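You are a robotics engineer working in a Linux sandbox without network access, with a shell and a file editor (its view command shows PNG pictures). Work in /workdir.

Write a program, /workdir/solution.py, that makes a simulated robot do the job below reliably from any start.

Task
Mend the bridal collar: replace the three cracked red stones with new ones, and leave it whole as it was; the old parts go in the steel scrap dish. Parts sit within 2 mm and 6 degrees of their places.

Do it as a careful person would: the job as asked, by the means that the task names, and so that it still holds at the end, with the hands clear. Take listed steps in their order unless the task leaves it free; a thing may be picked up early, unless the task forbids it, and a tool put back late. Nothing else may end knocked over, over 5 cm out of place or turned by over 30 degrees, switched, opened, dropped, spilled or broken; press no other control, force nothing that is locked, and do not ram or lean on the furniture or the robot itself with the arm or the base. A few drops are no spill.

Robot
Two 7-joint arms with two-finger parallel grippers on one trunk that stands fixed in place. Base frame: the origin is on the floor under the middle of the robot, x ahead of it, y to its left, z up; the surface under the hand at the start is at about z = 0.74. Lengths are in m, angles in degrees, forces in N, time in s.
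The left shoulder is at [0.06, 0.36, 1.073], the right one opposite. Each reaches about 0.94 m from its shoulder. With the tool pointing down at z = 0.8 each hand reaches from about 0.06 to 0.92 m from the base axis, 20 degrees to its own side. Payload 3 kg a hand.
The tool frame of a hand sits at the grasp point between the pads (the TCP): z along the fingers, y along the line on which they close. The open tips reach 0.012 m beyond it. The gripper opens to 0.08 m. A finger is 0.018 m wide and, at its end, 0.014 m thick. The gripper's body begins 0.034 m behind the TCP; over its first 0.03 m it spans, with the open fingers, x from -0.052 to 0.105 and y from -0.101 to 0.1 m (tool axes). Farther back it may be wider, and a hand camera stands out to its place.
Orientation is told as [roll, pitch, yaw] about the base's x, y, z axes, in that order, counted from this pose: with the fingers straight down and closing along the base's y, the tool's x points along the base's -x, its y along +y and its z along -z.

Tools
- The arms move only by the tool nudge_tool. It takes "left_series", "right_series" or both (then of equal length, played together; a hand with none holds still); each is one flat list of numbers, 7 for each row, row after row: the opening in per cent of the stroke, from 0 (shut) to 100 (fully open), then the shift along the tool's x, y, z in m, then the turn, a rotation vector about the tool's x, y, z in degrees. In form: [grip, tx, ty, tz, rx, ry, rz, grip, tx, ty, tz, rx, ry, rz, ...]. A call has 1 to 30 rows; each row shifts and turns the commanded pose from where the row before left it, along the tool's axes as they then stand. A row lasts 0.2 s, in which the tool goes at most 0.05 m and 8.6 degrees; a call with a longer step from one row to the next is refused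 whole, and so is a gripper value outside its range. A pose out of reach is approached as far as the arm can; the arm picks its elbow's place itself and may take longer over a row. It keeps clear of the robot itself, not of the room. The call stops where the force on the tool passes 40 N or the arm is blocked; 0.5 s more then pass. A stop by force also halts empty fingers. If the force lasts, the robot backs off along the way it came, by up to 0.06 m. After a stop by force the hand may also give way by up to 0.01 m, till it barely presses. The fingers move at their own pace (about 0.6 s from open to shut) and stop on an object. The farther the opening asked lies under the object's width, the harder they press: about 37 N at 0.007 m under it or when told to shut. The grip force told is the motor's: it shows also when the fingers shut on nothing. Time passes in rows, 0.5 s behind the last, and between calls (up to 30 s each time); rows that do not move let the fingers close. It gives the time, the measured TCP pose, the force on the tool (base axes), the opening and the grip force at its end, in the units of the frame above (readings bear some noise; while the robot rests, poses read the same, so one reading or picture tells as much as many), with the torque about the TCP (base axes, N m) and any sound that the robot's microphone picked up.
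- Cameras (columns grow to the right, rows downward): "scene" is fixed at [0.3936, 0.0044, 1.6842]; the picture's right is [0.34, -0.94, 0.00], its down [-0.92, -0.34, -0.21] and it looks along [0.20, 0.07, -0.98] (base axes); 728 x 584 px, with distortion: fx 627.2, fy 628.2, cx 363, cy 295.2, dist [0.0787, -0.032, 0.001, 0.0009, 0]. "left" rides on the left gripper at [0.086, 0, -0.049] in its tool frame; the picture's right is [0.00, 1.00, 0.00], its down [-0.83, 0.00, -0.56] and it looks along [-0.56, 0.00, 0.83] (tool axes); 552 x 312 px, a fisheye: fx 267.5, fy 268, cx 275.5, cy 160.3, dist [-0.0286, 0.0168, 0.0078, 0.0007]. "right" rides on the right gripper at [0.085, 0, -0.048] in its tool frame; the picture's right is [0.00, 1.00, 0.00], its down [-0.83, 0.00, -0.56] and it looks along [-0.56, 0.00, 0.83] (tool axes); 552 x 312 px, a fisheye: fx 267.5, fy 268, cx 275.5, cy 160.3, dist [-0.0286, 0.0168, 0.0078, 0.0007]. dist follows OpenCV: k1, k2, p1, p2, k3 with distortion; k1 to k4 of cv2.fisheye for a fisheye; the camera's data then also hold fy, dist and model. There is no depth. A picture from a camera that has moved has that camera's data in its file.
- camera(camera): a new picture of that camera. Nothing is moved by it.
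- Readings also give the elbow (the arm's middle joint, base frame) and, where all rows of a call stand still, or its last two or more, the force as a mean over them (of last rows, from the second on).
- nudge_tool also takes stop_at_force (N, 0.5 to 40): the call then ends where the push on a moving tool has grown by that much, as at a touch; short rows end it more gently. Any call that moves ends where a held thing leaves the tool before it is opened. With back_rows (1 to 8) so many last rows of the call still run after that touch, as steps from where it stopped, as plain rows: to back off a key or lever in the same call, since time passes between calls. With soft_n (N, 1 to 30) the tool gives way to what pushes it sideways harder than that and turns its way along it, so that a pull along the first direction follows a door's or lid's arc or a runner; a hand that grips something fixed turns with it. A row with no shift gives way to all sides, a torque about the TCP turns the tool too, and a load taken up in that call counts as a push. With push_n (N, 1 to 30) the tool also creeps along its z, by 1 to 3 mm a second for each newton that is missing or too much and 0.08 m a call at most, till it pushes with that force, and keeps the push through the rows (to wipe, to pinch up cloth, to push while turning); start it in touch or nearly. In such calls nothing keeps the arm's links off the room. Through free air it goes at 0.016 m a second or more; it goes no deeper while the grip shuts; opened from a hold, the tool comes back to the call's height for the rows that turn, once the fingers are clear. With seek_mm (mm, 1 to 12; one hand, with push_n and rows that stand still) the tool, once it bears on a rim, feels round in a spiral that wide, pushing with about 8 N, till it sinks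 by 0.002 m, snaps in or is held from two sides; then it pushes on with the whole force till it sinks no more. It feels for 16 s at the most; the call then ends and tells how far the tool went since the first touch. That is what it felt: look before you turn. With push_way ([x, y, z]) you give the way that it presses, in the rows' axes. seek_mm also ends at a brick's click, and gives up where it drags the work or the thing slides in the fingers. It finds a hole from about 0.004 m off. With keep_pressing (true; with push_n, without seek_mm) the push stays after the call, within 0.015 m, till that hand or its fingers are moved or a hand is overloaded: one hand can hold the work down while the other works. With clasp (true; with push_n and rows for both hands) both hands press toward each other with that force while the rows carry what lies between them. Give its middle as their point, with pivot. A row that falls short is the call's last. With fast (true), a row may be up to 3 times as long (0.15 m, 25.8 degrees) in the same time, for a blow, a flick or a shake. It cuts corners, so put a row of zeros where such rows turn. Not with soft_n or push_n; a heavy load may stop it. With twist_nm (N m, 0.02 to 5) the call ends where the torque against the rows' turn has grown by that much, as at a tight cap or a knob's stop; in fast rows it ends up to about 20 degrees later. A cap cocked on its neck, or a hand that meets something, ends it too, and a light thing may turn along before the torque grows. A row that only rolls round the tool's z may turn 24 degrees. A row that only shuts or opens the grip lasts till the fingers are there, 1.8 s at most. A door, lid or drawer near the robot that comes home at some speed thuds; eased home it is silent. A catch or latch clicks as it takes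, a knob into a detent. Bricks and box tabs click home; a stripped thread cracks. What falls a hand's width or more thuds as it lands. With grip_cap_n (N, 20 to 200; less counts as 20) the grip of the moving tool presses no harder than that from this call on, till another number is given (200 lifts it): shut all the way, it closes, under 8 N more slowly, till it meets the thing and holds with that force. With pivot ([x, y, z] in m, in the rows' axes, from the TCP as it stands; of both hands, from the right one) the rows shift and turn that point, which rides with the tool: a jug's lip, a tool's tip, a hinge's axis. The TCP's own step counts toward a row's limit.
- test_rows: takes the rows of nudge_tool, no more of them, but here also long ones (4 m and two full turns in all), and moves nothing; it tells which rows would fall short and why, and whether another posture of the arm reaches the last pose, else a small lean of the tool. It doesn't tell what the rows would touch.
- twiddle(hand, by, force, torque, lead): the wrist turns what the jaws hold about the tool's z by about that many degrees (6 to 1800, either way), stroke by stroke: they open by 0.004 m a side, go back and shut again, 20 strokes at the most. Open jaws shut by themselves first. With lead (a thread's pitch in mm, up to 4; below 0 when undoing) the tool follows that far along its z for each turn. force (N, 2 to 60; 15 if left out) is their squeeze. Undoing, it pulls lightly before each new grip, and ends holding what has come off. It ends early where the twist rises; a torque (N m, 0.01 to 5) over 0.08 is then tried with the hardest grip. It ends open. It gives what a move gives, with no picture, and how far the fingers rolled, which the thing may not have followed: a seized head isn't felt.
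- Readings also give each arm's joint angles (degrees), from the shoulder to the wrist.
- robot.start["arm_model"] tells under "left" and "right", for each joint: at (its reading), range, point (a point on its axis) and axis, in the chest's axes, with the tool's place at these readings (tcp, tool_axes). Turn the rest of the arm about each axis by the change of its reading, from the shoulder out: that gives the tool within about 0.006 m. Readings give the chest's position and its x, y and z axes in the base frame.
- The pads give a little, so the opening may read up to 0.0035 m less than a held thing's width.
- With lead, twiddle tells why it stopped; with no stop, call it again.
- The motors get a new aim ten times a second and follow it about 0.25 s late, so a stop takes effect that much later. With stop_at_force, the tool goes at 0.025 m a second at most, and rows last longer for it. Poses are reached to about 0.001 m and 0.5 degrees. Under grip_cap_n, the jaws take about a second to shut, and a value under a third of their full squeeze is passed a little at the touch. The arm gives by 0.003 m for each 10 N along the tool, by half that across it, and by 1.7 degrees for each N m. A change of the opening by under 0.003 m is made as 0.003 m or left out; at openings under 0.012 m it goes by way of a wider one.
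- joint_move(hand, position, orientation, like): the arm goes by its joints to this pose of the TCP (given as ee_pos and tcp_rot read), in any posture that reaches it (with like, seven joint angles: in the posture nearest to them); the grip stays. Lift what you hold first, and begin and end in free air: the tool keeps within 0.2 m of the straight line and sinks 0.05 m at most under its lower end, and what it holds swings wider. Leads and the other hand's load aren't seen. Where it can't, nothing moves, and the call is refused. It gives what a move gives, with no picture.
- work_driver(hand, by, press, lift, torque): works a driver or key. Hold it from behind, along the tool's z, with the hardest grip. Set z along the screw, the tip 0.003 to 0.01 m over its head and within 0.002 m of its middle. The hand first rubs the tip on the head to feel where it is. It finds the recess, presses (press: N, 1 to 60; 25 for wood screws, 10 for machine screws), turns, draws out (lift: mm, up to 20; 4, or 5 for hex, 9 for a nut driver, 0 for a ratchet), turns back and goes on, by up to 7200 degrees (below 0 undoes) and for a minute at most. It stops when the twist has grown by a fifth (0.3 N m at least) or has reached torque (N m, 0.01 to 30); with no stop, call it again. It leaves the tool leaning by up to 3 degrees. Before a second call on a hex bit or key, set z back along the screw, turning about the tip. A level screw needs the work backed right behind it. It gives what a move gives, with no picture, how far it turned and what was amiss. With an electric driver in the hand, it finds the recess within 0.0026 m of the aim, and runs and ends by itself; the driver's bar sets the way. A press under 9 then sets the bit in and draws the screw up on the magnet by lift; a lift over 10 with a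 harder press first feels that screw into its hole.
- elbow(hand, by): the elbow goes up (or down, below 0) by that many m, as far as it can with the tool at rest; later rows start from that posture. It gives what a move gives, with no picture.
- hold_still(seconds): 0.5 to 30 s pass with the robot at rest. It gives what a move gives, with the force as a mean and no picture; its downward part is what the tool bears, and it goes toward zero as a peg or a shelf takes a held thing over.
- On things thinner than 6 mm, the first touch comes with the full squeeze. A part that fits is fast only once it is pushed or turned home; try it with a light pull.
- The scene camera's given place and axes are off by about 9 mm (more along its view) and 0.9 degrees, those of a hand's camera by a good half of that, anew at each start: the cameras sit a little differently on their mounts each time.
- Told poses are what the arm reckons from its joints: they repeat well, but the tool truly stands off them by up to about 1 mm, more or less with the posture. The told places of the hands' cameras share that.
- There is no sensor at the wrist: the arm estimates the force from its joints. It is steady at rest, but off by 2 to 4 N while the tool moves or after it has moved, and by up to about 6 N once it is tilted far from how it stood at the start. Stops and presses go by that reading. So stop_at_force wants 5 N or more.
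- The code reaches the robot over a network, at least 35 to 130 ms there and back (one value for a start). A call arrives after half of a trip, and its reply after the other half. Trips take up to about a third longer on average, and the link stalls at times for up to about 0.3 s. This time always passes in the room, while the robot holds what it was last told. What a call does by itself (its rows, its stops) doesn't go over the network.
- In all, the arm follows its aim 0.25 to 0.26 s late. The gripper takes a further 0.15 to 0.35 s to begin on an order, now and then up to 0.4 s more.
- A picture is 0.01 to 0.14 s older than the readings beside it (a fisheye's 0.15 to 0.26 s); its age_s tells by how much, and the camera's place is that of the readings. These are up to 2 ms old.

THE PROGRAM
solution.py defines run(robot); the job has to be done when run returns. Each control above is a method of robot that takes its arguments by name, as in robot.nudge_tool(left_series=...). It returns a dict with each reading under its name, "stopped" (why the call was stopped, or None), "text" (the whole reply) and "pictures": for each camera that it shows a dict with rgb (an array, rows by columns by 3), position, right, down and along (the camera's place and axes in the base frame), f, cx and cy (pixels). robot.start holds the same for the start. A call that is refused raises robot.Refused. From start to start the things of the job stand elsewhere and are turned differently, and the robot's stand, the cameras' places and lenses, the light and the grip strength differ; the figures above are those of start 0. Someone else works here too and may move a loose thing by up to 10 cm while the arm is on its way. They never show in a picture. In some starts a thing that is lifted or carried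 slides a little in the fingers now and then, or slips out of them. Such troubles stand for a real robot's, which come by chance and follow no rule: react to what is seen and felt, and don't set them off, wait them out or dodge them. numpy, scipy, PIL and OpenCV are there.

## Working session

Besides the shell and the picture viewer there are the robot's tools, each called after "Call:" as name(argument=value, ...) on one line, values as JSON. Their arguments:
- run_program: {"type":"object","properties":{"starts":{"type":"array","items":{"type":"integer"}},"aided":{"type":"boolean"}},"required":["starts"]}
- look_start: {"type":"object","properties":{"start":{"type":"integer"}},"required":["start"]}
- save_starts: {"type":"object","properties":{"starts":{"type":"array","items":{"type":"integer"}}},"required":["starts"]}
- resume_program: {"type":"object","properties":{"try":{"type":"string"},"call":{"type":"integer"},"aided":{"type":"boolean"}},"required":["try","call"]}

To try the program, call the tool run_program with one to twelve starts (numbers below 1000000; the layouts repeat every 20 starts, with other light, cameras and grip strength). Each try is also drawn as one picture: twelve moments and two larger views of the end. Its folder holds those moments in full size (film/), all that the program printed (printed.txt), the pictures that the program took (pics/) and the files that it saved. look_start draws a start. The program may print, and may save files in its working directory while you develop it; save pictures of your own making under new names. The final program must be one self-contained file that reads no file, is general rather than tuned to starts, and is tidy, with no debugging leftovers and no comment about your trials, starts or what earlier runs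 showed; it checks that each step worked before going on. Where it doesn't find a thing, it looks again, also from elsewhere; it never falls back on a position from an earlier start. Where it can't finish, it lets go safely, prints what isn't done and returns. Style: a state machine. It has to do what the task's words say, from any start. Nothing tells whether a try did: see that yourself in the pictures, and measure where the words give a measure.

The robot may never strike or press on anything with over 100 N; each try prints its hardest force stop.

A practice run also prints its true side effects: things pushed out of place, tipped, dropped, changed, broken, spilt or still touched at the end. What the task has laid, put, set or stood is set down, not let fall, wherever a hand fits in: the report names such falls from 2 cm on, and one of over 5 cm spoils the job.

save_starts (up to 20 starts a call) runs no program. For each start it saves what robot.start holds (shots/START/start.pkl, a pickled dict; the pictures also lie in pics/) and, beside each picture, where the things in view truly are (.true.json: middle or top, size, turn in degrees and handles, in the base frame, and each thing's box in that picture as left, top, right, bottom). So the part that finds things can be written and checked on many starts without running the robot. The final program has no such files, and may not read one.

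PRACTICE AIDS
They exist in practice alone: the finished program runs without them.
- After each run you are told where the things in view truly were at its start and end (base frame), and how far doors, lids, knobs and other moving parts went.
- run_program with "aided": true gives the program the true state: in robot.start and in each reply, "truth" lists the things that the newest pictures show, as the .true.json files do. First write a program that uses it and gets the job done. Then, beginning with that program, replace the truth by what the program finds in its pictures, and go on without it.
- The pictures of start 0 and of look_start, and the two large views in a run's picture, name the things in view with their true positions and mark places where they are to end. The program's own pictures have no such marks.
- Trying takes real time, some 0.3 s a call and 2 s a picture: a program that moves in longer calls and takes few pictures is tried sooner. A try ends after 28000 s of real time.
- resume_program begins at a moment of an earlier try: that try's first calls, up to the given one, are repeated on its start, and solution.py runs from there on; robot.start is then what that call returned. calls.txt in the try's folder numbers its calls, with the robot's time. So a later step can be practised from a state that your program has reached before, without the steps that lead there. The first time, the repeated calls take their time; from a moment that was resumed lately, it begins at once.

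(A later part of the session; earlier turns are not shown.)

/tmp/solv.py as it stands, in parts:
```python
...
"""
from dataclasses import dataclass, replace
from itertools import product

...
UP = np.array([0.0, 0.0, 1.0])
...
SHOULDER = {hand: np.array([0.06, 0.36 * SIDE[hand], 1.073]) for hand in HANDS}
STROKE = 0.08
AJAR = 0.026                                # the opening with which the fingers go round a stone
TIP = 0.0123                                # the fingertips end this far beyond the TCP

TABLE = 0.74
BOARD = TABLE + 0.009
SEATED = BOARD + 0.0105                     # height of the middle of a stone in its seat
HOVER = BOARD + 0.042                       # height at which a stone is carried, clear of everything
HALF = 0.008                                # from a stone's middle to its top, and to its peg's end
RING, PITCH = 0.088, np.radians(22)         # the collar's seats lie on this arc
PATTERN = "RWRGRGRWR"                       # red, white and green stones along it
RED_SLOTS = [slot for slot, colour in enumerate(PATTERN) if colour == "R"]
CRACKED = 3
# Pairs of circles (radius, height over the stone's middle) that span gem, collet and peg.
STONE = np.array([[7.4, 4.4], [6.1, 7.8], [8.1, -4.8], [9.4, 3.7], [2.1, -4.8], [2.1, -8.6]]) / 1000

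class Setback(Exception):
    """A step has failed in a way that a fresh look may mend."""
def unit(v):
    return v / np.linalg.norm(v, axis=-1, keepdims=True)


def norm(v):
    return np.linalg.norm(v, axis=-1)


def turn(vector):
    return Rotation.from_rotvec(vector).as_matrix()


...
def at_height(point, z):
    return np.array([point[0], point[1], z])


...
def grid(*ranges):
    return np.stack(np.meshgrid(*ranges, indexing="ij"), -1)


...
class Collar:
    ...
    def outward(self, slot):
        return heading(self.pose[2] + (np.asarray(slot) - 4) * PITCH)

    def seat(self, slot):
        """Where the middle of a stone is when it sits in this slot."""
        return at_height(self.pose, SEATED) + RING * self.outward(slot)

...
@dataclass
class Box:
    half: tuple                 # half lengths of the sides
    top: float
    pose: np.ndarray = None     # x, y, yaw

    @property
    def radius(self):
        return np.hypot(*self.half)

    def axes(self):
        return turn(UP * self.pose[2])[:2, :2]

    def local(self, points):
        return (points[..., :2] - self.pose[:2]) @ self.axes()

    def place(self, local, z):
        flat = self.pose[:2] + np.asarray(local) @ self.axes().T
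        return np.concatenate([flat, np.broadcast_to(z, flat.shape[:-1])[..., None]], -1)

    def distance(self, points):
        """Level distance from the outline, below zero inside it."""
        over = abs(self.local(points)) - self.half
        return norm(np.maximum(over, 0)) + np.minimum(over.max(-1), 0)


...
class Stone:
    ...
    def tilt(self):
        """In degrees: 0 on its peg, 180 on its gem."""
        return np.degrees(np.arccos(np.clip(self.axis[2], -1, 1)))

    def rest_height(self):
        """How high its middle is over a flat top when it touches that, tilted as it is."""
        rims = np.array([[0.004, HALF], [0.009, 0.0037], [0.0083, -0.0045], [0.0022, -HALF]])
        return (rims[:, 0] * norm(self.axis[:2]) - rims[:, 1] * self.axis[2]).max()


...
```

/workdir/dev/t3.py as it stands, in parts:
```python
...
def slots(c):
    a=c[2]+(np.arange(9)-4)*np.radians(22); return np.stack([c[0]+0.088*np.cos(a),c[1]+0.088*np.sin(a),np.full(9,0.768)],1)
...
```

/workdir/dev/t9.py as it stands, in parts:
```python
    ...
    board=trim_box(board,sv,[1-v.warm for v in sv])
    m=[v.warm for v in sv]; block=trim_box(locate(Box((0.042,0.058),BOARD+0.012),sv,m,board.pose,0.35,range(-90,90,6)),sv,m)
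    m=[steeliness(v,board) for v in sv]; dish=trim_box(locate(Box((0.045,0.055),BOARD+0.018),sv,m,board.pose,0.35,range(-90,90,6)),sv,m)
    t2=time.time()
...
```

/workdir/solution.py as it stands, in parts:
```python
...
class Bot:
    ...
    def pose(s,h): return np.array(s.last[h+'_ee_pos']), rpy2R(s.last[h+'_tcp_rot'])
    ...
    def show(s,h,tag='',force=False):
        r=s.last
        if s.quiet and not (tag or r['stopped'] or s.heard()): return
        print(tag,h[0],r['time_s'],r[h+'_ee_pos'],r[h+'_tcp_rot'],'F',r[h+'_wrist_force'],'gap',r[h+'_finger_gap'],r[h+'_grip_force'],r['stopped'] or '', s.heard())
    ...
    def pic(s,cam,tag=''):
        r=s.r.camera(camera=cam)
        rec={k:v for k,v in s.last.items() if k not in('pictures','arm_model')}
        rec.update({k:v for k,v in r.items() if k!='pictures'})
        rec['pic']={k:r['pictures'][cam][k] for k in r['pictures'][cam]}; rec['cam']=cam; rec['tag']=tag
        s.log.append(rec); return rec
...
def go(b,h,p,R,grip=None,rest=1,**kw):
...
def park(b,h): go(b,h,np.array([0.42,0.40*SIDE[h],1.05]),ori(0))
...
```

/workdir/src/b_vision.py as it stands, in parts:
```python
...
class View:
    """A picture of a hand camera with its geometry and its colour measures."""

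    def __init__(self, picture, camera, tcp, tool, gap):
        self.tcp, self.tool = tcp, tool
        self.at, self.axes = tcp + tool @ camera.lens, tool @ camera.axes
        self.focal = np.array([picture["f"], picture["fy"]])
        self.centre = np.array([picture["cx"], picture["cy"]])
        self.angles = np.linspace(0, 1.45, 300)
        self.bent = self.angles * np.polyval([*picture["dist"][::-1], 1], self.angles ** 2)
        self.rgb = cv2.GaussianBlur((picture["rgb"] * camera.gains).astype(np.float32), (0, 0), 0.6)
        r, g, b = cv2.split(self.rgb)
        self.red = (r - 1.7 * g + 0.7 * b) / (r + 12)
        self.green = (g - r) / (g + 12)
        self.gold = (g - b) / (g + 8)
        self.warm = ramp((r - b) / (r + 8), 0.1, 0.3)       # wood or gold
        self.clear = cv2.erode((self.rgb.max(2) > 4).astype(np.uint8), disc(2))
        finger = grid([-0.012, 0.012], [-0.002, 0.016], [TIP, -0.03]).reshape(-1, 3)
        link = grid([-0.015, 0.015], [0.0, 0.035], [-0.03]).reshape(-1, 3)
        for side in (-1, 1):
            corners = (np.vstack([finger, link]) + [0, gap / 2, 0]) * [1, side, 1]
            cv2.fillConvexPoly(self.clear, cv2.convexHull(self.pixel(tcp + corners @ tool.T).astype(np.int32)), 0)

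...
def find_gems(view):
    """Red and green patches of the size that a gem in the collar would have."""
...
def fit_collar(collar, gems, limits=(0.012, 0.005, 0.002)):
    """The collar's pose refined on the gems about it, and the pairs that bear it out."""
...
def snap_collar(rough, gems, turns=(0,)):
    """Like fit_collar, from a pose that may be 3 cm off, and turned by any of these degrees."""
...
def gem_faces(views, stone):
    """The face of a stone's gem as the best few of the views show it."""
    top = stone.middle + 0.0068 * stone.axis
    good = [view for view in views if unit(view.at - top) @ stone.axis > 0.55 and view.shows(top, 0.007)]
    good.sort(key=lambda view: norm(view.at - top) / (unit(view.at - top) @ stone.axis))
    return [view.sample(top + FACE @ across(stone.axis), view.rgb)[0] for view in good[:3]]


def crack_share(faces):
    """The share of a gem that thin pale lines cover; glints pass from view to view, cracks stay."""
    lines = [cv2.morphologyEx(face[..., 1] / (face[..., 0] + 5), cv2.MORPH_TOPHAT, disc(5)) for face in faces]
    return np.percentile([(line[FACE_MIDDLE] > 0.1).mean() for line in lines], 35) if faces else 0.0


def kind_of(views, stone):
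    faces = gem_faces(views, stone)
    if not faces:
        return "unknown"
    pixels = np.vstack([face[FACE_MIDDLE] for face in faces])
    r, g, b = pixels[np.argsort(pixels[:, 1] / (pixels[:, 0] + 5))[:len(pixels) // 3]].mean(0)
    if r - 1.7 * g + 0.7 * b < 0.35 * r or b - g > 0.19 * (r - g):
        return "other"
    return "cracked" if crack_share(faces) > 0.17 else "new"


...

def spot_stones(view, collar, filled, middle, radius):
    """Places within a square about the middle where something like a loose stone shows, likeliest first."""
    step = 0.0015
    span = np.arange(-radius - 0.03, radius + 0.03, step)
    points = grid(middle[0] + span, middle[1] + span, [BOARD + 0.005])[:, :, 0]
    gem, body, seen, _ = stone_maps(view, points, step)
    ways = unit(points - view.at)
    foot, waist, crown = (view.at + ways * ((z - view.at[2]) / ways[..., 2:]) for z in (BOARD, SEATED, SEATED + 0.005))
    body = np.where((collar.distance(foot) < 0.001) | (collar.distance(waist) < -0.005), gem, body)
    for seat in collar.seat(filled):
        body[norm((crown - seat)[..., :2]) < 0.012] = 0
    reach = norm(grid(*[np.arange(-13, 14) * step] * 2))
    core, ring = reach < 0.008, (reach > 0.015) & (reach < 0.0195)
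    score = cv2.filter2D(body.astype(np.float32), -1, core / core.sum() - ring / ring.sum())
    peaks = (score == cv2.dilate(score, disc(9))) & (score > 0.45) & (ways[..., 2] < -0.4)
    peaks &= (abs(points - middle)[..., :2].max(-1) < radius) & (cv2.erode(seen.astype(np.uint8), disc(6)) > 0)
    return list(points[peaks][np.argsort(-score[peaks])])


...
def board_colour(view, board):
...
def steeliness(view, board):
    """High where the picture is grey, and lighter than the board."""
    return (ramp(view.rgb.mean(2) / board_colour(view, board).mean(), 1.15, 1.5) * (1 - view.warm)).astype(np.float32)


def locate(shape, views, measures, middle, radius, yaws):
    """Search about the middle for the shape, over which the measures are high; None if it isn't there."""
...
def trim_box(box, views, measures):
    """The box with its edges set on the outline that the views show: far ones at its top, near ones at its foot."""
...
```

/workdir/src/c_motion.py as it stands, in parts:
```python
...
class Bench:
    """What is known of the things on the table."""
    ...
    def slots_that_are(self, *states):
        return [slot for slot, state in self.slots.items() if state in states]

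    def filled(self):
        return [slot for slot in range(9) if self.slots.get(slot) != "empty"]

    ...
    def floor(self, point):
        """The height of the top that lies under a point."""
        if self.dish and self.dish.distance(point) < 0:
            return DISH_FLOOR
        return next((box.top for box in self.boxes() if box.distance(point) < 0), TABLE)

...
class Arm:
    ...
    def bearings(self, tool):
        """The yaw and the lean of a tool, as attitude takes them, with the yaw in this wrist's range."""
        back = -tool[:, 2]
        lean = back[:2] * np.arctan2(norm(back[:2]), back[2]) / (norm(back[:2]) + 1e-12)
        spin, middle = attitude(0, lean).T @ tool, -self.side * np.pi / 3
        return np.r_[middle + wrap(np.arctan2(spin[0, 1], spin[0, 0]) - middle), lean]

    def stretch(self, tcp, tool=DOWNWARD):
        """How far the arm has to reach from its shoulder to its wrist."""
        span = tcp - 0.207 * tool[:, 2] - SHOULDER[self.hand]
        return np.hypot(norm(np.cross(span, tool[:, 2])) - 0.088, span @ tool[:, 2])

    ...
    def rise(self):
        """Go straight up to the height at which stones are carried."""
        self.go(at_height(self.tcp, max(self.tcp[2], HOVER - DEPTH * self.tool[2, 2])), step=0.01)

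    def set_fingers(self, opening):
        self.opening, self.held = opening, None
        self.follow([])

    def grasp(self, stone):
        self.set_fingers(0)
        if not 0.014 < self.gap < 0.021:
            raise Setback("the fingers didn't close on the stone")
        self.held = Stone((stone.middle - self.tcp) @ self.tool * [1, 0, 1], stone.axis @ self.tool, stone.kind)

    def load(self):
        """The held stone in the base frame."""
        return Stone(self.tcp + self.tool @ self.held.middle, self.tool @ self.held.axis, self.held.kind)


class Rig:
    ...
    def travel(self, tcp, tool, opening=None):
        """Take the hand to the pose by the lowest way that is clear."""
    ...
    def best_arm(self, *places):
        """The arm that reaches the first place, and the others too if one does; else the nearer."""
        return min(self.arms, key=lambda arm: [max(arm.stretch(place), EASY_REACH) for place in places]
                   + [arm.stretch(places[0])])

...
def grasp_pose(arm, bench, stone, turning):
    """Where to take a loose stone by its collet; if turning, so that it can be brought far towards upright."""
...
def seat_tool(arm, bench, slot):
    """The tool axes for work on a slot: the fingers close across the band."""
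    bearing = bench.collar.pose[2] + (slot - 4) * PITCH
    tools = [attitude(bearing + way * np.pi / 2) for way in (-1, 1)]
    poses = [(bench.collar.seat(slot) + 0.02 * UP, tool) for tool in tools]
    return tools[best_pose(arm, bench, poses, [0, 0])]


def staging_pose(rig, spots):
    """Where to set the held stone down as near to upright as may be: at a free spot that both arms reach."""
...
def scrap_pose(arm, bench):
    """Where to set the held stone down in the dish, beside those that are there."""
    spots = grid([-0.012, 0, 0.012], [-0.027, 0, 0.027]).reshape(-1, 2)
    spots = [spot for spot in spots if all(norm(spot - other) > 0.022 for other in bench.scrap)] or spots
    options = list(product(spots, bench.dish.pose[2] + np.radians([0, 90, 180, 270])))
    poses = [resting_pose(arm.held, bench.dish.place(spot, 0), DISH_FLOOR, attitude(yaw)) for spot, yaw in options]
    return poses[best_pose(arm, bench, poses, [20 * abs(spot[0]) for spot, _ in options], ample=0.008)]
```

```bash
cd /workdir; cat > src/d_job.py <<'E'
# ---------------------------------------------------------------- the job

class State(Enum):
    SURVEY = auto()         # map the bench from above
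    CALIBRATE = auto()      # find how a camera sits on its hand
    INSPECT = auto()        # look closely at the red slots and into the dish
    CHOOSE = auto()         # decide what is to be done next
    PULL = auto()           # rock a stone out of the collar
    SCRAP = auto()          # set a cracked stone down in the dish
    EXAMINE = auto()        # find what a loose stone is and how it lies
    PICK = auto()           # take it up
    STAGE = auto()          # set it down on the table, nearer to upright and in reach of both arms
    INSERT = auto()         # put a new stone into its seat
    PRESS = auto()          # click it home
    RECOVER = auto()        # free the hand after a setback
    DONE = auto()


class Job:
    """The state machine: each state is the method of its name, and returns the next state."""

    def __init__(self, robot):
        self.bench = Bench()
        self.rig = Rig(robot, self.bench)
        self.troubles = (Setback, robot.Refused)
        self.slot = self.stone = None       # what is being worked on
        self.pulled = set()                 # slots that have lost their cracked stones
        self.misses = []                    # places where a close look found no stone
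        self.inspected = False              # nothing has been touched since the last inspection

    @property
    def arm(self):
        return self.rig.arm

    def run(self):
        state, setbacks = State.SURVEY, 0
        for _ in range(MOST_STEPS):
            if state is State.DONE or setbacks > MOST_SETBACKS:
                break
            try:
                state = getattr(self, state.name.lower())()
            except self.troubles as trouble:
                print(f"{state.name.capitalize()}: {trouble}.")
                state, setbacks = State.RECOVER, setbacks + 1
                self.rig.swing = 0.3 * np.sin(2.4 * setbacks)
        self.withdraw()
        self.report(state)

    # ------------------------------------------------------------ looking

    def survey(self):
        rig, bench, looks = self.rig, self.bench, []
        for arm in sorted(rig.arms, key=lambda arm: arm is not rig.arm):
            rig.use(arm)
            looks += [(arm, rig.view(np.array([x, 0.22 * arm.side, BOARD]), 0.35, (18, 0))) for x in (0.47, 0.63)]
        views = [view for _, view in looks]
        board = find_box(Box((0.122, 0.314), BOARD), views, [1 - view.warm for view in views], [0.62, 0], 0.3)
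        for arm, view in looks[1::2]:
            colour = board_colour(view, board)
            arm.camera.gains = arm.camera.gains * colour.mean() / colour
        views = [View(arm.camera, *view.taken) for arm, view in looks]
        bench.board, bench.collar = board, find_collar(views, board.pose, 0.25)
        if not all(arm.calibrated for arm in rig.arms):
            return State.CALIBRATE
        warm, steel = [view.warm for view in views], [steeliness(view, board) for view in views]
        bench.block = find_box(Box((0.042, 0.058), BOARD + 0.012), views, warm, board.pose, 0.35)
        bench.dish = find_box(Box((0.045, 0.055), BOARD + 0.018), views, steel, board.pose, 0.4)
        bench.loose = []
        for spot in (spot for view in views for spot in spot_stones(view, bench, board.pose, 0.48)):
            if (-0.33 < board.local(spot)[0] < board.half[0] + 0.015 and bench.dish.distance(spot) > 0
                    and all(norm((stone.middle - spot)[:2]) > 0.018 for stone in bench.loose)):
                bench.loose.append(Stone(at_height(spot, bench.floor(spot) + HALF)))
        return State.CHOOSE

    def calibrate(self):
        rig, bench = self.rig, self.bench
        waiting = [arm for arm in rig.arms if not arm.calibrated]
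        arm = rig.arm if rig.arm in waiting else waiting[0]
        rig.use(arm)
        views = [rig.view(bench.collar.middle(), 0.2)]
        bench.collar = find_collar(views, bench.collar.pose, 0.05)
        target = bench.collar.middle()
        home = unit((SHOULDER[arm.hand] - target)[:2])
        aside = arm.side * np.array([-home[1], home[0]])
        for distance, lean, yaw in ((0.16, -20 * aside, 0), (0.17, 15 * (home + aside), 0), (0.16, 25 * home, -70),
                                    (0.15, 0 * home, -90), (0.16, 0 * home, -150), (0.16, 30 * home, -150)):
            views.append(rig.view(target, distance, lean, yaw * arm.side))
        arm.camera, bench.collar = calibrate(arm.camera, views, bench.collar)
        arm.calibrated = True
        return State.CALIBRATE if len(waiting) > 1 else State.SURVEY

    def inspect(self):
        rig, bench, shares = self.rig, self.bench, {}
        for slot in RED_SLOTS:
            rig.use(rig.best_arm(bench.collar.seat(slot)))
            views = [rig.view(bench.collar.seat(slot) + [0, aside, 0], 0.12, (22, 0)) for aside in (0.03, -0.03)]
            self.track_collar(views)
            stone = Stone(bench.collar.seat(slot), UP)
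            if kind_of(views, stone) in ("new", "cracked"):
                shares[slot] = crack_share(gem_faces(views, stone))
        self.pulled |= set(RED_SLOTS) - set(shares)
        if self.pulled:
            rig.use(rig.best_arm(bench.dish.middle()))
            bench.scrap = self.look_into_dish(rig.view(bench.dish.middle(), 0.16, (25, 0)))[:len(self.pulled)]
        worst = sorted(shares, key=shares.get, reverse=True)[:max(CRACKED - len(bench.scrap), 0)]
        for slot in RED_SLOTS:
            if slot not in shares:
                bench.slots[slot] = "empty"
            elif slot in worst and shares[slot] > CRACK_LEVEL:
                bench.slots[slot] = "cracked"
            else:
                bench.slots[slot] = "placed" if bench.slots.get(slot) in ("empty", "placed") else "sound"
        self.inspected = True
        return State.CHOOSE

    def examine(self):
        rig, bench, known = self.rig, self.bench, self.stone
        rig.use(rig.best_arm(known.middle, self.goal(known)))
        views = [rig.view(known.middle + [0, aside, 0], 0.12, (lean, 0))
                 for aside, lean in ((0.07, 15), (-0.07, 15), (0, -5))]
        spots = [spot for view in views for spot in spot_stones(view, bench, known.middle, 0.015)[:1]]
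        stone = fit_stone(views, at_height(np.mean(spots or [known.middle], 0), known.middle[2]))
        if stone is None:
            self.misses.append(known.middle)
            raise Setback("no stone lies where one was expected")
        resting = bench.floor(stone.middle) + stone.rest_height()
        known.middle = at_height(stone.middle, resting) if abs(resting - stone.middle[2]) < 0.0025 else stone.middle
        known.axis = stone.axis
        if known.kind == "unknown":
            known.kind = "new" if stone.kind == "cracked" and not self.strays() else stone.kind
        return State.PICK if known.kind in self.wanted() else State.CHOOSE

    def track_collar(self, views):
        """Bring the collar's pose up to date; returns the slots whose gems show."""
        gems = [gem for view in views for gem in find_gems(view)]
        collar, pairs = fit_collar(snap_collar(self.bench.collar, gems)[0], gems)
        if len(pairs) < 2:
            raise Setback("the collar isn't where it was")
        self.bench.collar = collar
        return [slot for slot, _ in pairs]

    def look_into_dish(self, view):
        """Bring the dish's pose up to date; returns the places in it at which stones show."""
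        bench = self.bench
        dish = bench.dish = find_box(bench.dish, [view], [steeliness(view, bench.board)], bench.dish.pose, 0.03)
        return [dish.local(spot) for spot in spot_stones(view, bench, dish.pose, 0.06) if dish.distance(spot) < 0]

    def hover_over(self, slot):
        """Bring the hand over a slot, following the collar; returns the last view and the slots whose gems show."""
        for _ in range(3):
            seat = self.bench.collar.seat(slot)
            tool = seat_tool(self.arm, self.bench, slot)
            self.rig.travel(at_height(seat, HOVER + DEPTH), tool, None if self.arm.held else AJAR)
            view = self.arm.look()
            shown = self.track_collar([view])
            if norm(self.bench.collar.seat(slot) - seat) < 0.004:
                return view, shown
        raise Setback("the collar doesn't keep its place")

    # ------------------------------------------------------------ deciding

    def strays(self):
        """How many cracked stones are neither in the collar nor in the dish."""
        return max(CRACKED - len(self.bench.scrap) - len(self.bench.slots_that_are("cracked")), 0)

    def wanted(self):
        """The kinds of loose stone that there is work for."""
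        kinds = ["cracked"] * bool(self.strays()) + ["new"] * bool(self.bench.slots_that_are("empty"))
        return kinds + ["unknown"] if kinds else []

    def goal(self, stone):
        empty = self.bench.slots_that_are("empty")
        return self.bench.collar.seat(empty[0]) if empty and stone.kind != "cracked" else self.bench.dish.middle()

    def choose(self):
        bench = self.bench

        def doubt(stone):
            misses = sum(norm((place - stone.middle)[:2]) < 0.015 for place in self.misses)
            return misses + 2 * (bench.block.distance(stone.middle) < 0), stone.kind == "unknown"

        stones = [stone for stone in bench.loose if stone.kind in self.wanted()]
        if not bench.slots:
            return State.INSPECT
        if bench.slots_that_are("placed"):
            self.slot = bench.slots_that_are("placed")[0]
            return State.PRESS
        if stones:
            self.stone = min(stones, key=doubt)
            return State.EXAMINE
        if bench.slots_that_are("cracked") and not self.wanted():
            self.slot = bench.slots_that_are("cracked")[0]
            return State.PULL
        if not self.inspected:
            return State.INSPECT
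        if self.wanted():
            raise Setback("a stone is missing")
        return State.DONE

    def onward(self):
        """Where the stone in the hand goes next."""
        arm, held = self.arm, self.arm.held
        goal = self.goal(held)
        if arm.stretch(goal) > EASY_REACH and self.rig.best_arm(goal) is not arm:
            return State.STAGE
        if held.kind == "cracked":
            return State.SCRAP
        return State.INSERT if held.kind == "new" and held.axis[2] < -0.99 else State.STAGE

    # ------------------------------------------------------------ handling

    def pull(self):
        rig, bench, slot = self.rig, self.bench, self.slot
        self.inspected, cracked = False, bench.slots[slot] == "cracked"
        rig.use(rig.best_arm(bench.collar.seat(slot), bench.dish.middle()))
        self.expect_stone_in(slot)
        arm, seat = rig.arm, bench.collar.seat(slot)
        if arm.lower(seat + DEPTH * UP) > 0.002:
            raise Setback("the fingers don't get round the stone")
        arm.sounds.clear()
        arm.grasp(Stone(seat, UP, "cracked" if cracked else "new"))
        tcp, tool = arm.tcp, arm.tool
        if not self.rock(seat, -bench.collar.outward(slot)) and (cracked or arm.sounds):
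            arm.go(tcp, tool, step=0.002)
            arm.set_fingers(AJAR)
            raise Setback("the stone doesn't come out")
        bench.slots[slot] = "empty"
        self.pulled.add(slot)
        arm.go(at_height(tcp, HOVER + DEPTH), tool, step=0.005)
        if slot in self.track_collar([arm.look()]):
            bench.slots[slot] = "cracked" if cracked else "placed"
            raise Setback("the stone is still in its slot")
        return self.onward() if cracked else State.STAGE

    def rock(self, seat, inward):
        """Lever the held stone over the edge of its seat till it pops out, and lift it a little; True if it did."""
        arm = self.arm
        edge, tip = seat + 0.0085 * inward - 0.004 * UP, turn(np.cross(UP, inward) * np.radians(2))
        for _ in range(7):
            arm.go(edge + tip @ (arm.tcp - edge) + 0.0006 * UP, tip @ arm.tool, rest=0)
            if arm.sounds[-1:] == ["pop"]:
                arm.go(arm.tcp + 0.006 * UP, step=0.003, rest=0)
                if arm.sounds[-1] == "pop":
                    return True
                arm.go(arm.tcp - 0.006 * UP, step=0.003, rest=0)
        return False

    def expect_stone_in(self, slot):
        if slot not in self.hover_over(slot)[1]:
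            self.bench.slots[slot] = "empty"
            self.pulled.add(slot)
            raise Setback(f"no stone shows in slot {slot}")

    def scrap(self):
        rig, bench, arm = self.rig, self.bench, self.arm
        for _ in range(3):
            tcp, tool = scrap_pose(arm, bench)
            rig.travel(at_height(tcp, HOVER + DEPTH), tool)
            spot = bench.dish.local(tcp + tool @ arm.held.middle)
            self.look_into_dish(arm.look())
            if norm(bench.dish.local(arm.load().middle) - spot) < 0.006:
                break
        else:
            raise Setback("the dish doesn't keep its place")
        spot = bench.dish.local(self.set_down(tcp))
        if not any(norm(place - spot) < 0.012 for place in self.look_into_dish(arm.look())):
            raise Setback("the stone doesn't show in the dish")
        bench.scrap.append(spot)
        return State.CHOOSE

    def pick(self):
        bench, arm, stone = self.bench, self.arm, self.stone
        self.inspected = False
        tcp, tool = grasp_pose(arm, bench, stone, stone.kind != "cracked" and stone.axis[2] < 0.96)
        in_hand = (stone.middle - tcp) @ tool
        self.rig.travel(tcp + (HOVER - stone.middle[2]) * UP, tool, AJAR)
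        shift = follow_stone(arm.look(), stone, np.eye(3)[:2])
        if shift is None:
            raise Setback("the stone isn't where it was")
        stone.middle = stone.middle + shift
        if arm.lower(stone.middle - arm.tool @ in_hand) > 0.003:
            raise Setback("the fingers don't get round the stone")
        arm.grasp(stone)
        bench.loose.remove(stone)
        arm.rise()
        return self.onward()

    def stage(self):
        board, kind = self.bench.board, self.arm.held.kind
        spots = grid(-board.half[0] - np.array([0.08, 0.12]), np.linspace(-0.3, 0.3, 13)).reshape(-1, 2)
        tcp, tool = staging_pose(self.rig, board.place(spots, TABLE))
        self.rig.travel(tcp + (HOVER - TABLE - HALF) * UP, tool)
        self.bench.loose.insert(0, Stone(self.set_down(tcp), None, kind))
        return State.CHOOSE

    def set_down(self, tcp):
        """Lower the held stone till it rests, let go and rise; returns where it was left."""
        arm = self.arm
        if arm.lower(tcp, 0.0007) > 0.008:
            raise Setback("something is in the way under the stone")
        place = arm.load().middle
        arm.set_fingers(AJAR)
        arm.rise()
        return place

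    def insert(self):
        bench, arm = self.bench, self.arm
        self.slot = bench.slots_that_are("empty")[0]
        view, shown = self.hover_over(self.slot)
        if self.slot in shown:
            bench.slots.clear()
            raise Setback("the slot isn't empty")
        slid = follow_stone(view, arm.load(), arm.tool.T[:1], gem_only=True)
        if slid is None or norm(slid) > 0.002:
            raise Setback("the stone has slid in the fingers")
        arm.sounds.clear()
        if arm.lower(bench.collar.seat(self.slot) - arm.tool @ arm.held.middle, 0.0005) > 0.0025:
            raise Setback("the stone doesn't go into its seat")
        arm.set_fingers(AJAR)
        bench.slots[self.slot] = "placed"
        arm.rise()
        return self.note_click() or State.PRESS

    def press(self):
        rig, bench = self.rig, self.bench
        self.inspected = False
        if self.arm.stretch(bench.collar.seat(self.slot)) > EASY_REACH:
            rig.use(rig.best_arm(bench.collar.seat(self.slot)))
        self.expect_stone_in(self.slot)
        arm = rig.arm
        arm.sounds.clear()
        arm.set_fingers(0)
        arm.go(bench.collar.seat(self.slot) + (HALF + TIP + 0.0035) * UP, step=0.005, rest=3)
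        free = arm.force
        for _ in range(16):
            push = arm.force - free
            if arm.sounds or push[2] > 30:
                break
            arm.go(arm.tcp + at_height(0.00025 * push, -0.0015), rest=2)    # gives way sideways as it presses
        arm.go(arm.tcp + 0.03 * UP, step=0.005)
        return self.note_click() or State.PULL

    def note_click(self):
        """If the last sound was a stone clicking home, its slot is done."""
        if self.arm.sounds[-1:] != ["snap"]:
            return None
        self.bench.slots[self.slot] = "sound"
        return State.CHOOSE

    # ------------------------------------------------------------ mending matters, and ending

    def recover(self):
        arm = self.arm
        self.inspected = False
        if not arm.held:
            arm.set_fingers(max(arm.opening, AJAR, min(arm.gap + 0.006, STROKE)))
        arm.rise()
        if arm.held:
            self.stage()
        return State.SURVEY

    def withdraw(self):
        """Set down what is still held, and take both hands clear."""
        for arm in sorted(self.rig.arms, key=lambda arm: arm is not self.arm):
            with suppress(*self.troubles):
                if arm.held:
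                    arm.lower(at_height(arm.tcp, TABLE + TIP))
                    arm.set_fingers(AJAR)
                arm.rise()
            with suppress(*self.troubles):
                self.rig.park(arm)

    def report(self, state):
        if state is State.DONE:
            print("The collar is mended, and the cracked stones are in the dish.")
            return
        open_slots = {slot: what for slot, what in self.bench.slots.items() if what != "sound"}
        print(f"Not done: {len(self.bench.scrap)} of {CRACKED} cracked stones are in the dish;",
              f"slots still to be mended: {open_slots}." if self.bench.slots else "the collar wasn't inspected.")


def run(robot):
    Job(robot).run()
E
python3 - <<'E'
import re
p='/workdir/src/a_base.py'; s=open(p).read()
s=s.replace('''from dataclasses import dataclass, replace
from itertools''','''import re
from contextlib import suppress
from dataclasses import dataclass, field, replace
from enum import Enum, auto
from itertools''')
s=s.replace('''TIP = 0.0123                                # the fingertips end this far beyond the TCP
''','''TIP = 0.0123                                # the fingertips end this far beyond the TCP
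DEPTH = 0.009                               # and the middle of a held stone lies this far beyond it
PITCHES = np.radians(range(-20, 41, 10))    # what the gripper's body allows close over the table
EASY_REACH = 0.675                          # from shoulder to wrist
PARKED = np.array([0.42, 0.40, 1.05])       # the left hand's waiting place; the right one's is opposite
TOUCH = 5                                   # N
MOST_STEPS, MOST_SETBACKS = 300, 20
''')
s=s.replace('''SEATED = ''','''DISH_FLOOR = BOARD + 0.004
SEATED = ''',1)
s=s.replace('''CRACKED = 3
''','''CRACKED = 3
CRACK_LEVEL = 0.17                          # a gem is cracked if pale lines cover this share of its face
''')
s=s.replace('''    def seat(self, slot):''','''    def middle(self):
        return at_height(self.pose, SEATED) + RING / 2 * self.outward(4)

    def seat(self, slot):''')
s=s.replace('''    def axes(self):
        return turn''','''    def middle(self):
        return at_height(self.pose, self.top)

    def axes(self):
        return turn''')
open(p,'w').write(s)
p='/workdir/src/b_vision.py'; s=open(p).read()
s=s.replace('''    def __init__(self, picture, camera, tcp, tool, gap):
        self.tcp, self.tool = tcp, tool
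''','''    def __init__(self, camera, picture, tcp, tool, gap):
        self.taken, self.tcp, self.tool = (picture, tcp, tool, gap), tcp, tool
''')
s=s.replace('crack_share(faces) > 0.17','crack_share(faces) > CRACK_LEVEL')
s=s.replace('def spot_stones(view, collar, filled, middle, radius):','def spot_stones(view, bench, middle, radius):')
s=s.replace('''    step = 0.0015
''','''    collar, step = bench.collar, 0.0015
''')
s=s.replace('''    body = np.where((collar.distance(foot) < 0.001) | (collar.distance(waist) < -0.005), gem, body)
    for seat in collar.seat(filled):''','''    wire = abs(norm(foot[..., :2] - collar.pose[:2]) - RING) < 0.012
    body = np.where(wire | (collar.distance(foot) < 0.001) | (collar.distance(waist) < -0.005), gem, body)
    for seat in collar.seat(bench.filled()):''')
s+='''

def find_box(box, views, measures, middle, radius):
    found = locate(box, views, measures, middle, radius, range(-90, 90, 3 if box.radius > 0.1 else 6))
    if found is None:
        raise Setback(f"the {box.name} isn't to be seen")
    return trim_box(found, views, measures)


def find_collar(views, middle, radius):
    rough = locate(Collar(), views, [view.warm for view in views], middle, radius, range(0, 360, 5))
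    if rough is None:
        raise Setback("the collar isn't to be seen")
    collar, pairs = snap_collar(rough, [gem for view in views for gem in find_gems(view)], range(-60, 61, 4))
    return collar if len(pairs) > 3 else rough
'''
open(p,'w').write(s)
p='/workdir/src/a_base.py'; s=open(p).read()
s=s.replace('''class Box:
    half''','''class Box:
    name: str
    half''')
open(p,'w').write(s)
p='/workdir/src/d_job.py'; s=open(p).read()
s=s.replace('''        board = find_box(Box((0.122, 0.314), BOARD), views, [1 - view.warm for view in views], [0.62, 0], 0.3)''','''        dark = [1 - view.warm for view in views]
        board = find_box(Box("board", (0.122, 0.314), BOARD), views, dark, np.array([0.62, 0]), 0.3)''')
s=s.replace('Box((0.042','Box("block", (0.042').replace('Box((0.045','Box("dish", (0.045')
open(p,'w').write(s)
E
cat > dev/harness.py <<'E'


# ======== dev harness
import sys, pickle, time, traceback
LOG=[]; DEV={'state':'','truth':[]}
_look=Arm.look; _read=Arm.read; _follow_stone=follow_stone; _fit_stone=fit_stone; _lower=Arm.lower; _track=Job.track_collar
def r1(v,k=1000): return np.round(np.asarray(v,float)*k,1).tolist()
def note(*a): print('   ',*a,file=OUT); OUT.flush()
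def near(p,names=('red stone','cracked red stone','pink stone','purple stone')):
    L=[t for t in DEV['truth'] if t['name'] in names]
    return min(L,key=lambda t:norm(np.array(t['centre'])-p)) if L else None
def look(s):
    rep=s.robot.camera(camera=s.hand); pic=rep['pictures'][s.hand]; DEV['truth']=rep.get('truth',[])
    LOG.append(dict(state=DEV['state'],hand=s.hand,jpg=cv2.imencode('.png',pic['rgb'])[1],pic={k:pic[k] for k in pic if k!='rgb'},tcp=s.tcp,tool=s.tool,gap=s.gap,cam=(s.camera.lens,s.camera.axes,s.camera.gains),truth=DEV['truth'],t=DEV.get('t'),
        collar=DEV['job'].bench.collar and DEV['job'].bench.collar.pose,held=s.held and (s.held.middle,s.held.axis),slot=DEV['job'].slot))
    return View(s.camera,pic,s.tcp,s.tool,s.gap)
def read(s,rep):
    _read(s,rep); DEV['t']=rep['time_s']; DEV['q']=rep[s.hand+'_joint angles']
    h=[l for l in rep['text'].splitlines() if l.startswith('heard')]
    if h or rep['stopped']: note(rep['time_s'],h,rep['stopped'] or '',r1(s.tcp),s.force.tolist(),'gap',s.gap)
def follow_stone(view,stone,shifts,gem_only=False):
    o=_follow_stone(view,stone,shifts,gem_only); t=near(stone.middle)
    note('follow #%d'%(len(LOG)-1),o is not None and r1(o),'true',t and (r1(np.array(t['centre'])-stone.middle),t.get('tilt'))); return o
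def fit_stone(views,guess):
    o=_fit_stone(views,guess); t=near(guess)
    note('fit #%d'%(len(LOG)-1),o and (r1(o.middle),round(o.tilt()),o.kind,round(crack_share(gem_faces(views,o)),2)),'true',t and (t['name'],r1(t['centre']),t.get('tilt'))); return o
def lower(s,tcp,past=0.0):
    o=_lower(s,tcp,past); b=s.bearings(s.tool)
    note('lower',s.hand,r1(tcp),'off',r1(s.tcp-tcp),'yaw/lean',np.degrees(b).round().tolist(),'held',s.held and r1(s.held.middle),'F',s.force.tolist(),'q',DEV['q']); return o
def track(s,views):
    old=s.bench.collar; o=_track(s,views); c=s.bench.collar
    e=[r1((np.array(t['centre'])-p)[:2]) for k,p in enumerate(c.seat(range(9))) for t in [near(p,('red stone','cracked red stone','green stone','white stone'))] if t and norm(np.array(t['centre'])-p)<0.006 and s.slot is not None and abs(k-s.slot)==1]
    if DEV['state']!='INSPECT': note('track #%d'%(len(LOG)-1),s.slot,o,'moved',r1(abs(c.seat(range(9))-old.seat(range(9))).max()),'err',e)
    return o
_cs=crack_share
Arm.look=look; Arm.read=read; Arm.lower=lower; Job.track_collar=track
def wrapstate(name):
    f=getattr(Job,name.lower())
    def g(s):
        DEV['state']=name; t0=time.process_time()
        if name!='CHOOSE': print(name,'t=%s #%d'%(DEV.get('t'),len(LOG)),s.arm.hand,file=OUT)
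        try: o=f(s)
        except s.troubles as e: print('  !! SETBACK',name,e,'#%d'%(len(LOG)-1),file=OUT); raise
        b=s.bench
        if name=='SURVEY' and b.dish: note('board',r1(b.board.pose),'collar',r1(b.collar.pose),'dish',r1(b.dish.pose),'loose',[r1(x.middle) for x in b.loose])
        if name=='INSPECT': note(b.slots,len(b.scrap))
        if time.process_time()-t0>5: note('cpu %.1f'%(time.process_time()-t0))
        return o
    setattr(Job,name.lower(),g)
for st in State:
    if st is not State.DONE: wrapstate(st.name)
def run(robot):
    global OUT
    OUT=open('out.txt','w')
    try:
        DEV['job']=job=Job(robot); job.run()
    except Exception: traceback.print_exc(file=OUT); print(traceback.format_exc()[-600:])
    print('END t=%s'%DEV.get('t'),file=OUT); OUT.close()
    pickle.dump(LOG,open('log.pkl','wb'))
E
cat > dev/build.sh <<'E'
#!/bin/bash
# build.sh [dev]: concatenate src -> solution.py (with the logging harness if "dev")
cd /workdir
python3 - "$1" <<'P'
import sys,glob
s='\n\n\n'.join(open(f).read().strip('\n') for f in sorted(glob.glob('src/*.py')))+'\n'
open('/tmp/solv.py','w').write(s)
if sys.argv[1]=='dev': s+=open('dev/harness.py').read()
open('solution.py','w').write(s); compile(s,'s','exec')
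P
E
chmod +x dev/build.sh; dev/build.sh dev; cp solution.py /tmp/x.py; cd /tmp; python3 -c "import x"; wc -l /tmp/solv.py
```

```text
1233 /tmp/solv.py
```

Call:
run_program(starts=[0], aided=true)

```text
start 0: the program ran to its end; ended at 1121 s after 828 calls; force stops 0; side effects: none; picture: runs/012_start0/film.png
truly, at the start (base frame, m): bridal collar middle [0.606, 0.028, 0.752], turned -110.0 degrees; red stone middle [0.651, 0.105, 0.76], turned -110.0 degrees; white stone middle [0.618, 0.109, 0.76], turned -110.0 degrees; red stone middle [0.572, 0.374, 0.748], turned -128.0 degrees; green stone middle [0.558, 0.08, 0.76], turned -110.0 degrees; red stone middle [0.509, 0.253, 0.757], turned 153.0 degrees; green stone middle [0.536, 0.018, 0.76], turned -110.0 degrees; red stone middle [0.544, -0.014, 0.76], turned -110.0 degrees; white stone middle [0.563, -0.042, 0.76], turned -110.0 degrees; red stone middle [0.557, 0.317, 0.757], turned -76.0 degrees; cracked red stone middle [0.585, 0.101, 0.76], turned -110.0 degrees; cracked red stone middle [0.541, 0.051, 0.76], turned -110.0 degrees; cracked red stone middle [0.591, -0.06, 0.76], turned -110.0 degrees; dish top [0.595, -0.167, 0.753], turned -90.0 degrees; steel scrap dish middle [0.595, -0.167, 0.758], turned -90.0 degrees; pink stone middle [0.572, 0.243, 0.765], turned 90.0 degrees
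truly, at the end (base frame, m): bridal collar middle [0.607, 0.03, 0.752], turned -110.0 degrees; red stone middle [0.652, 0.108, 0.76], turned -110.0 degrees; white stone middle [0.619, 0.112, 0.76], turned -110.0 degrees; red stone middle [0.543, 0.053, 0.76], turned -138.0 degrees; green stone middle [0.56, 0.082, 0.76], turned -110.0 degrees; red stone middle [0.593, -0.058, 0.76], turned 127.0 degrees; green stone middle [0.538, 0.02, 0.76], turned -110.0 degrees; red stone middle [0.545, -0.012, 0.76], turned -110.0 degrees; white stone middle [0.565, -0.04, 0.76], turned -110.0 degrees; red stone middle [0.586, 0.103, 0.76], turned -140.0 degrees; cracked red stone middle [0.597, -0.15, 0.761], turned -45.0 degrees; cracked red stone middle [0.595, -0.183, 0.761], turned -57.0 degrees; cracked red stone middle [0.429, -0.065, 0.748], turned -161.0 degrees; dish top [0.595, -0.167, 0.753], turned -90.0 degrees; pink stone middle [0.572, 0.242, 0.765], turned 90.0 degrees; stone holder middle [0.592, 0.243, 0.755], turned -90.0 degrees
Scrap: the stone doesn't show in the dish.
Scrap: the dish isn't to be seen.
Scrap: the dish isn't to be seen.
Scrap: the dish isn't to be seen.
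Scrap: the dish isn't to be seen.
Recover: something is in the way under the stone.
Scrap: the right hand has no room or no reach there.
Insert: the collar isn't where it was.
Scrap: the right hand has no room or no reach there.
Recover: something is in the way under the stone.
Scrap: the right hand has no room or no reach there.
Scrap: the right hand has no room or no reach there.
Scrap: the right hand has no room or no reach there.
Scrap: the right hand has no room or no reach there.
Scrap: the right hand has no room or no reach there.
Scrap: the right hand has no room or no reach there.
Scrap: the right hand has no room or no reach there.
Scrap: the right hand has no room or no reach there.
Scrap: the right hand has no room or no reach there.
Pick: the fingers don't get round the stone.
Scrap: the right hand has no room or no reach there.
Not done: 2 of 3 cracked stones are in the dish; slots still to be mended: {}.
```

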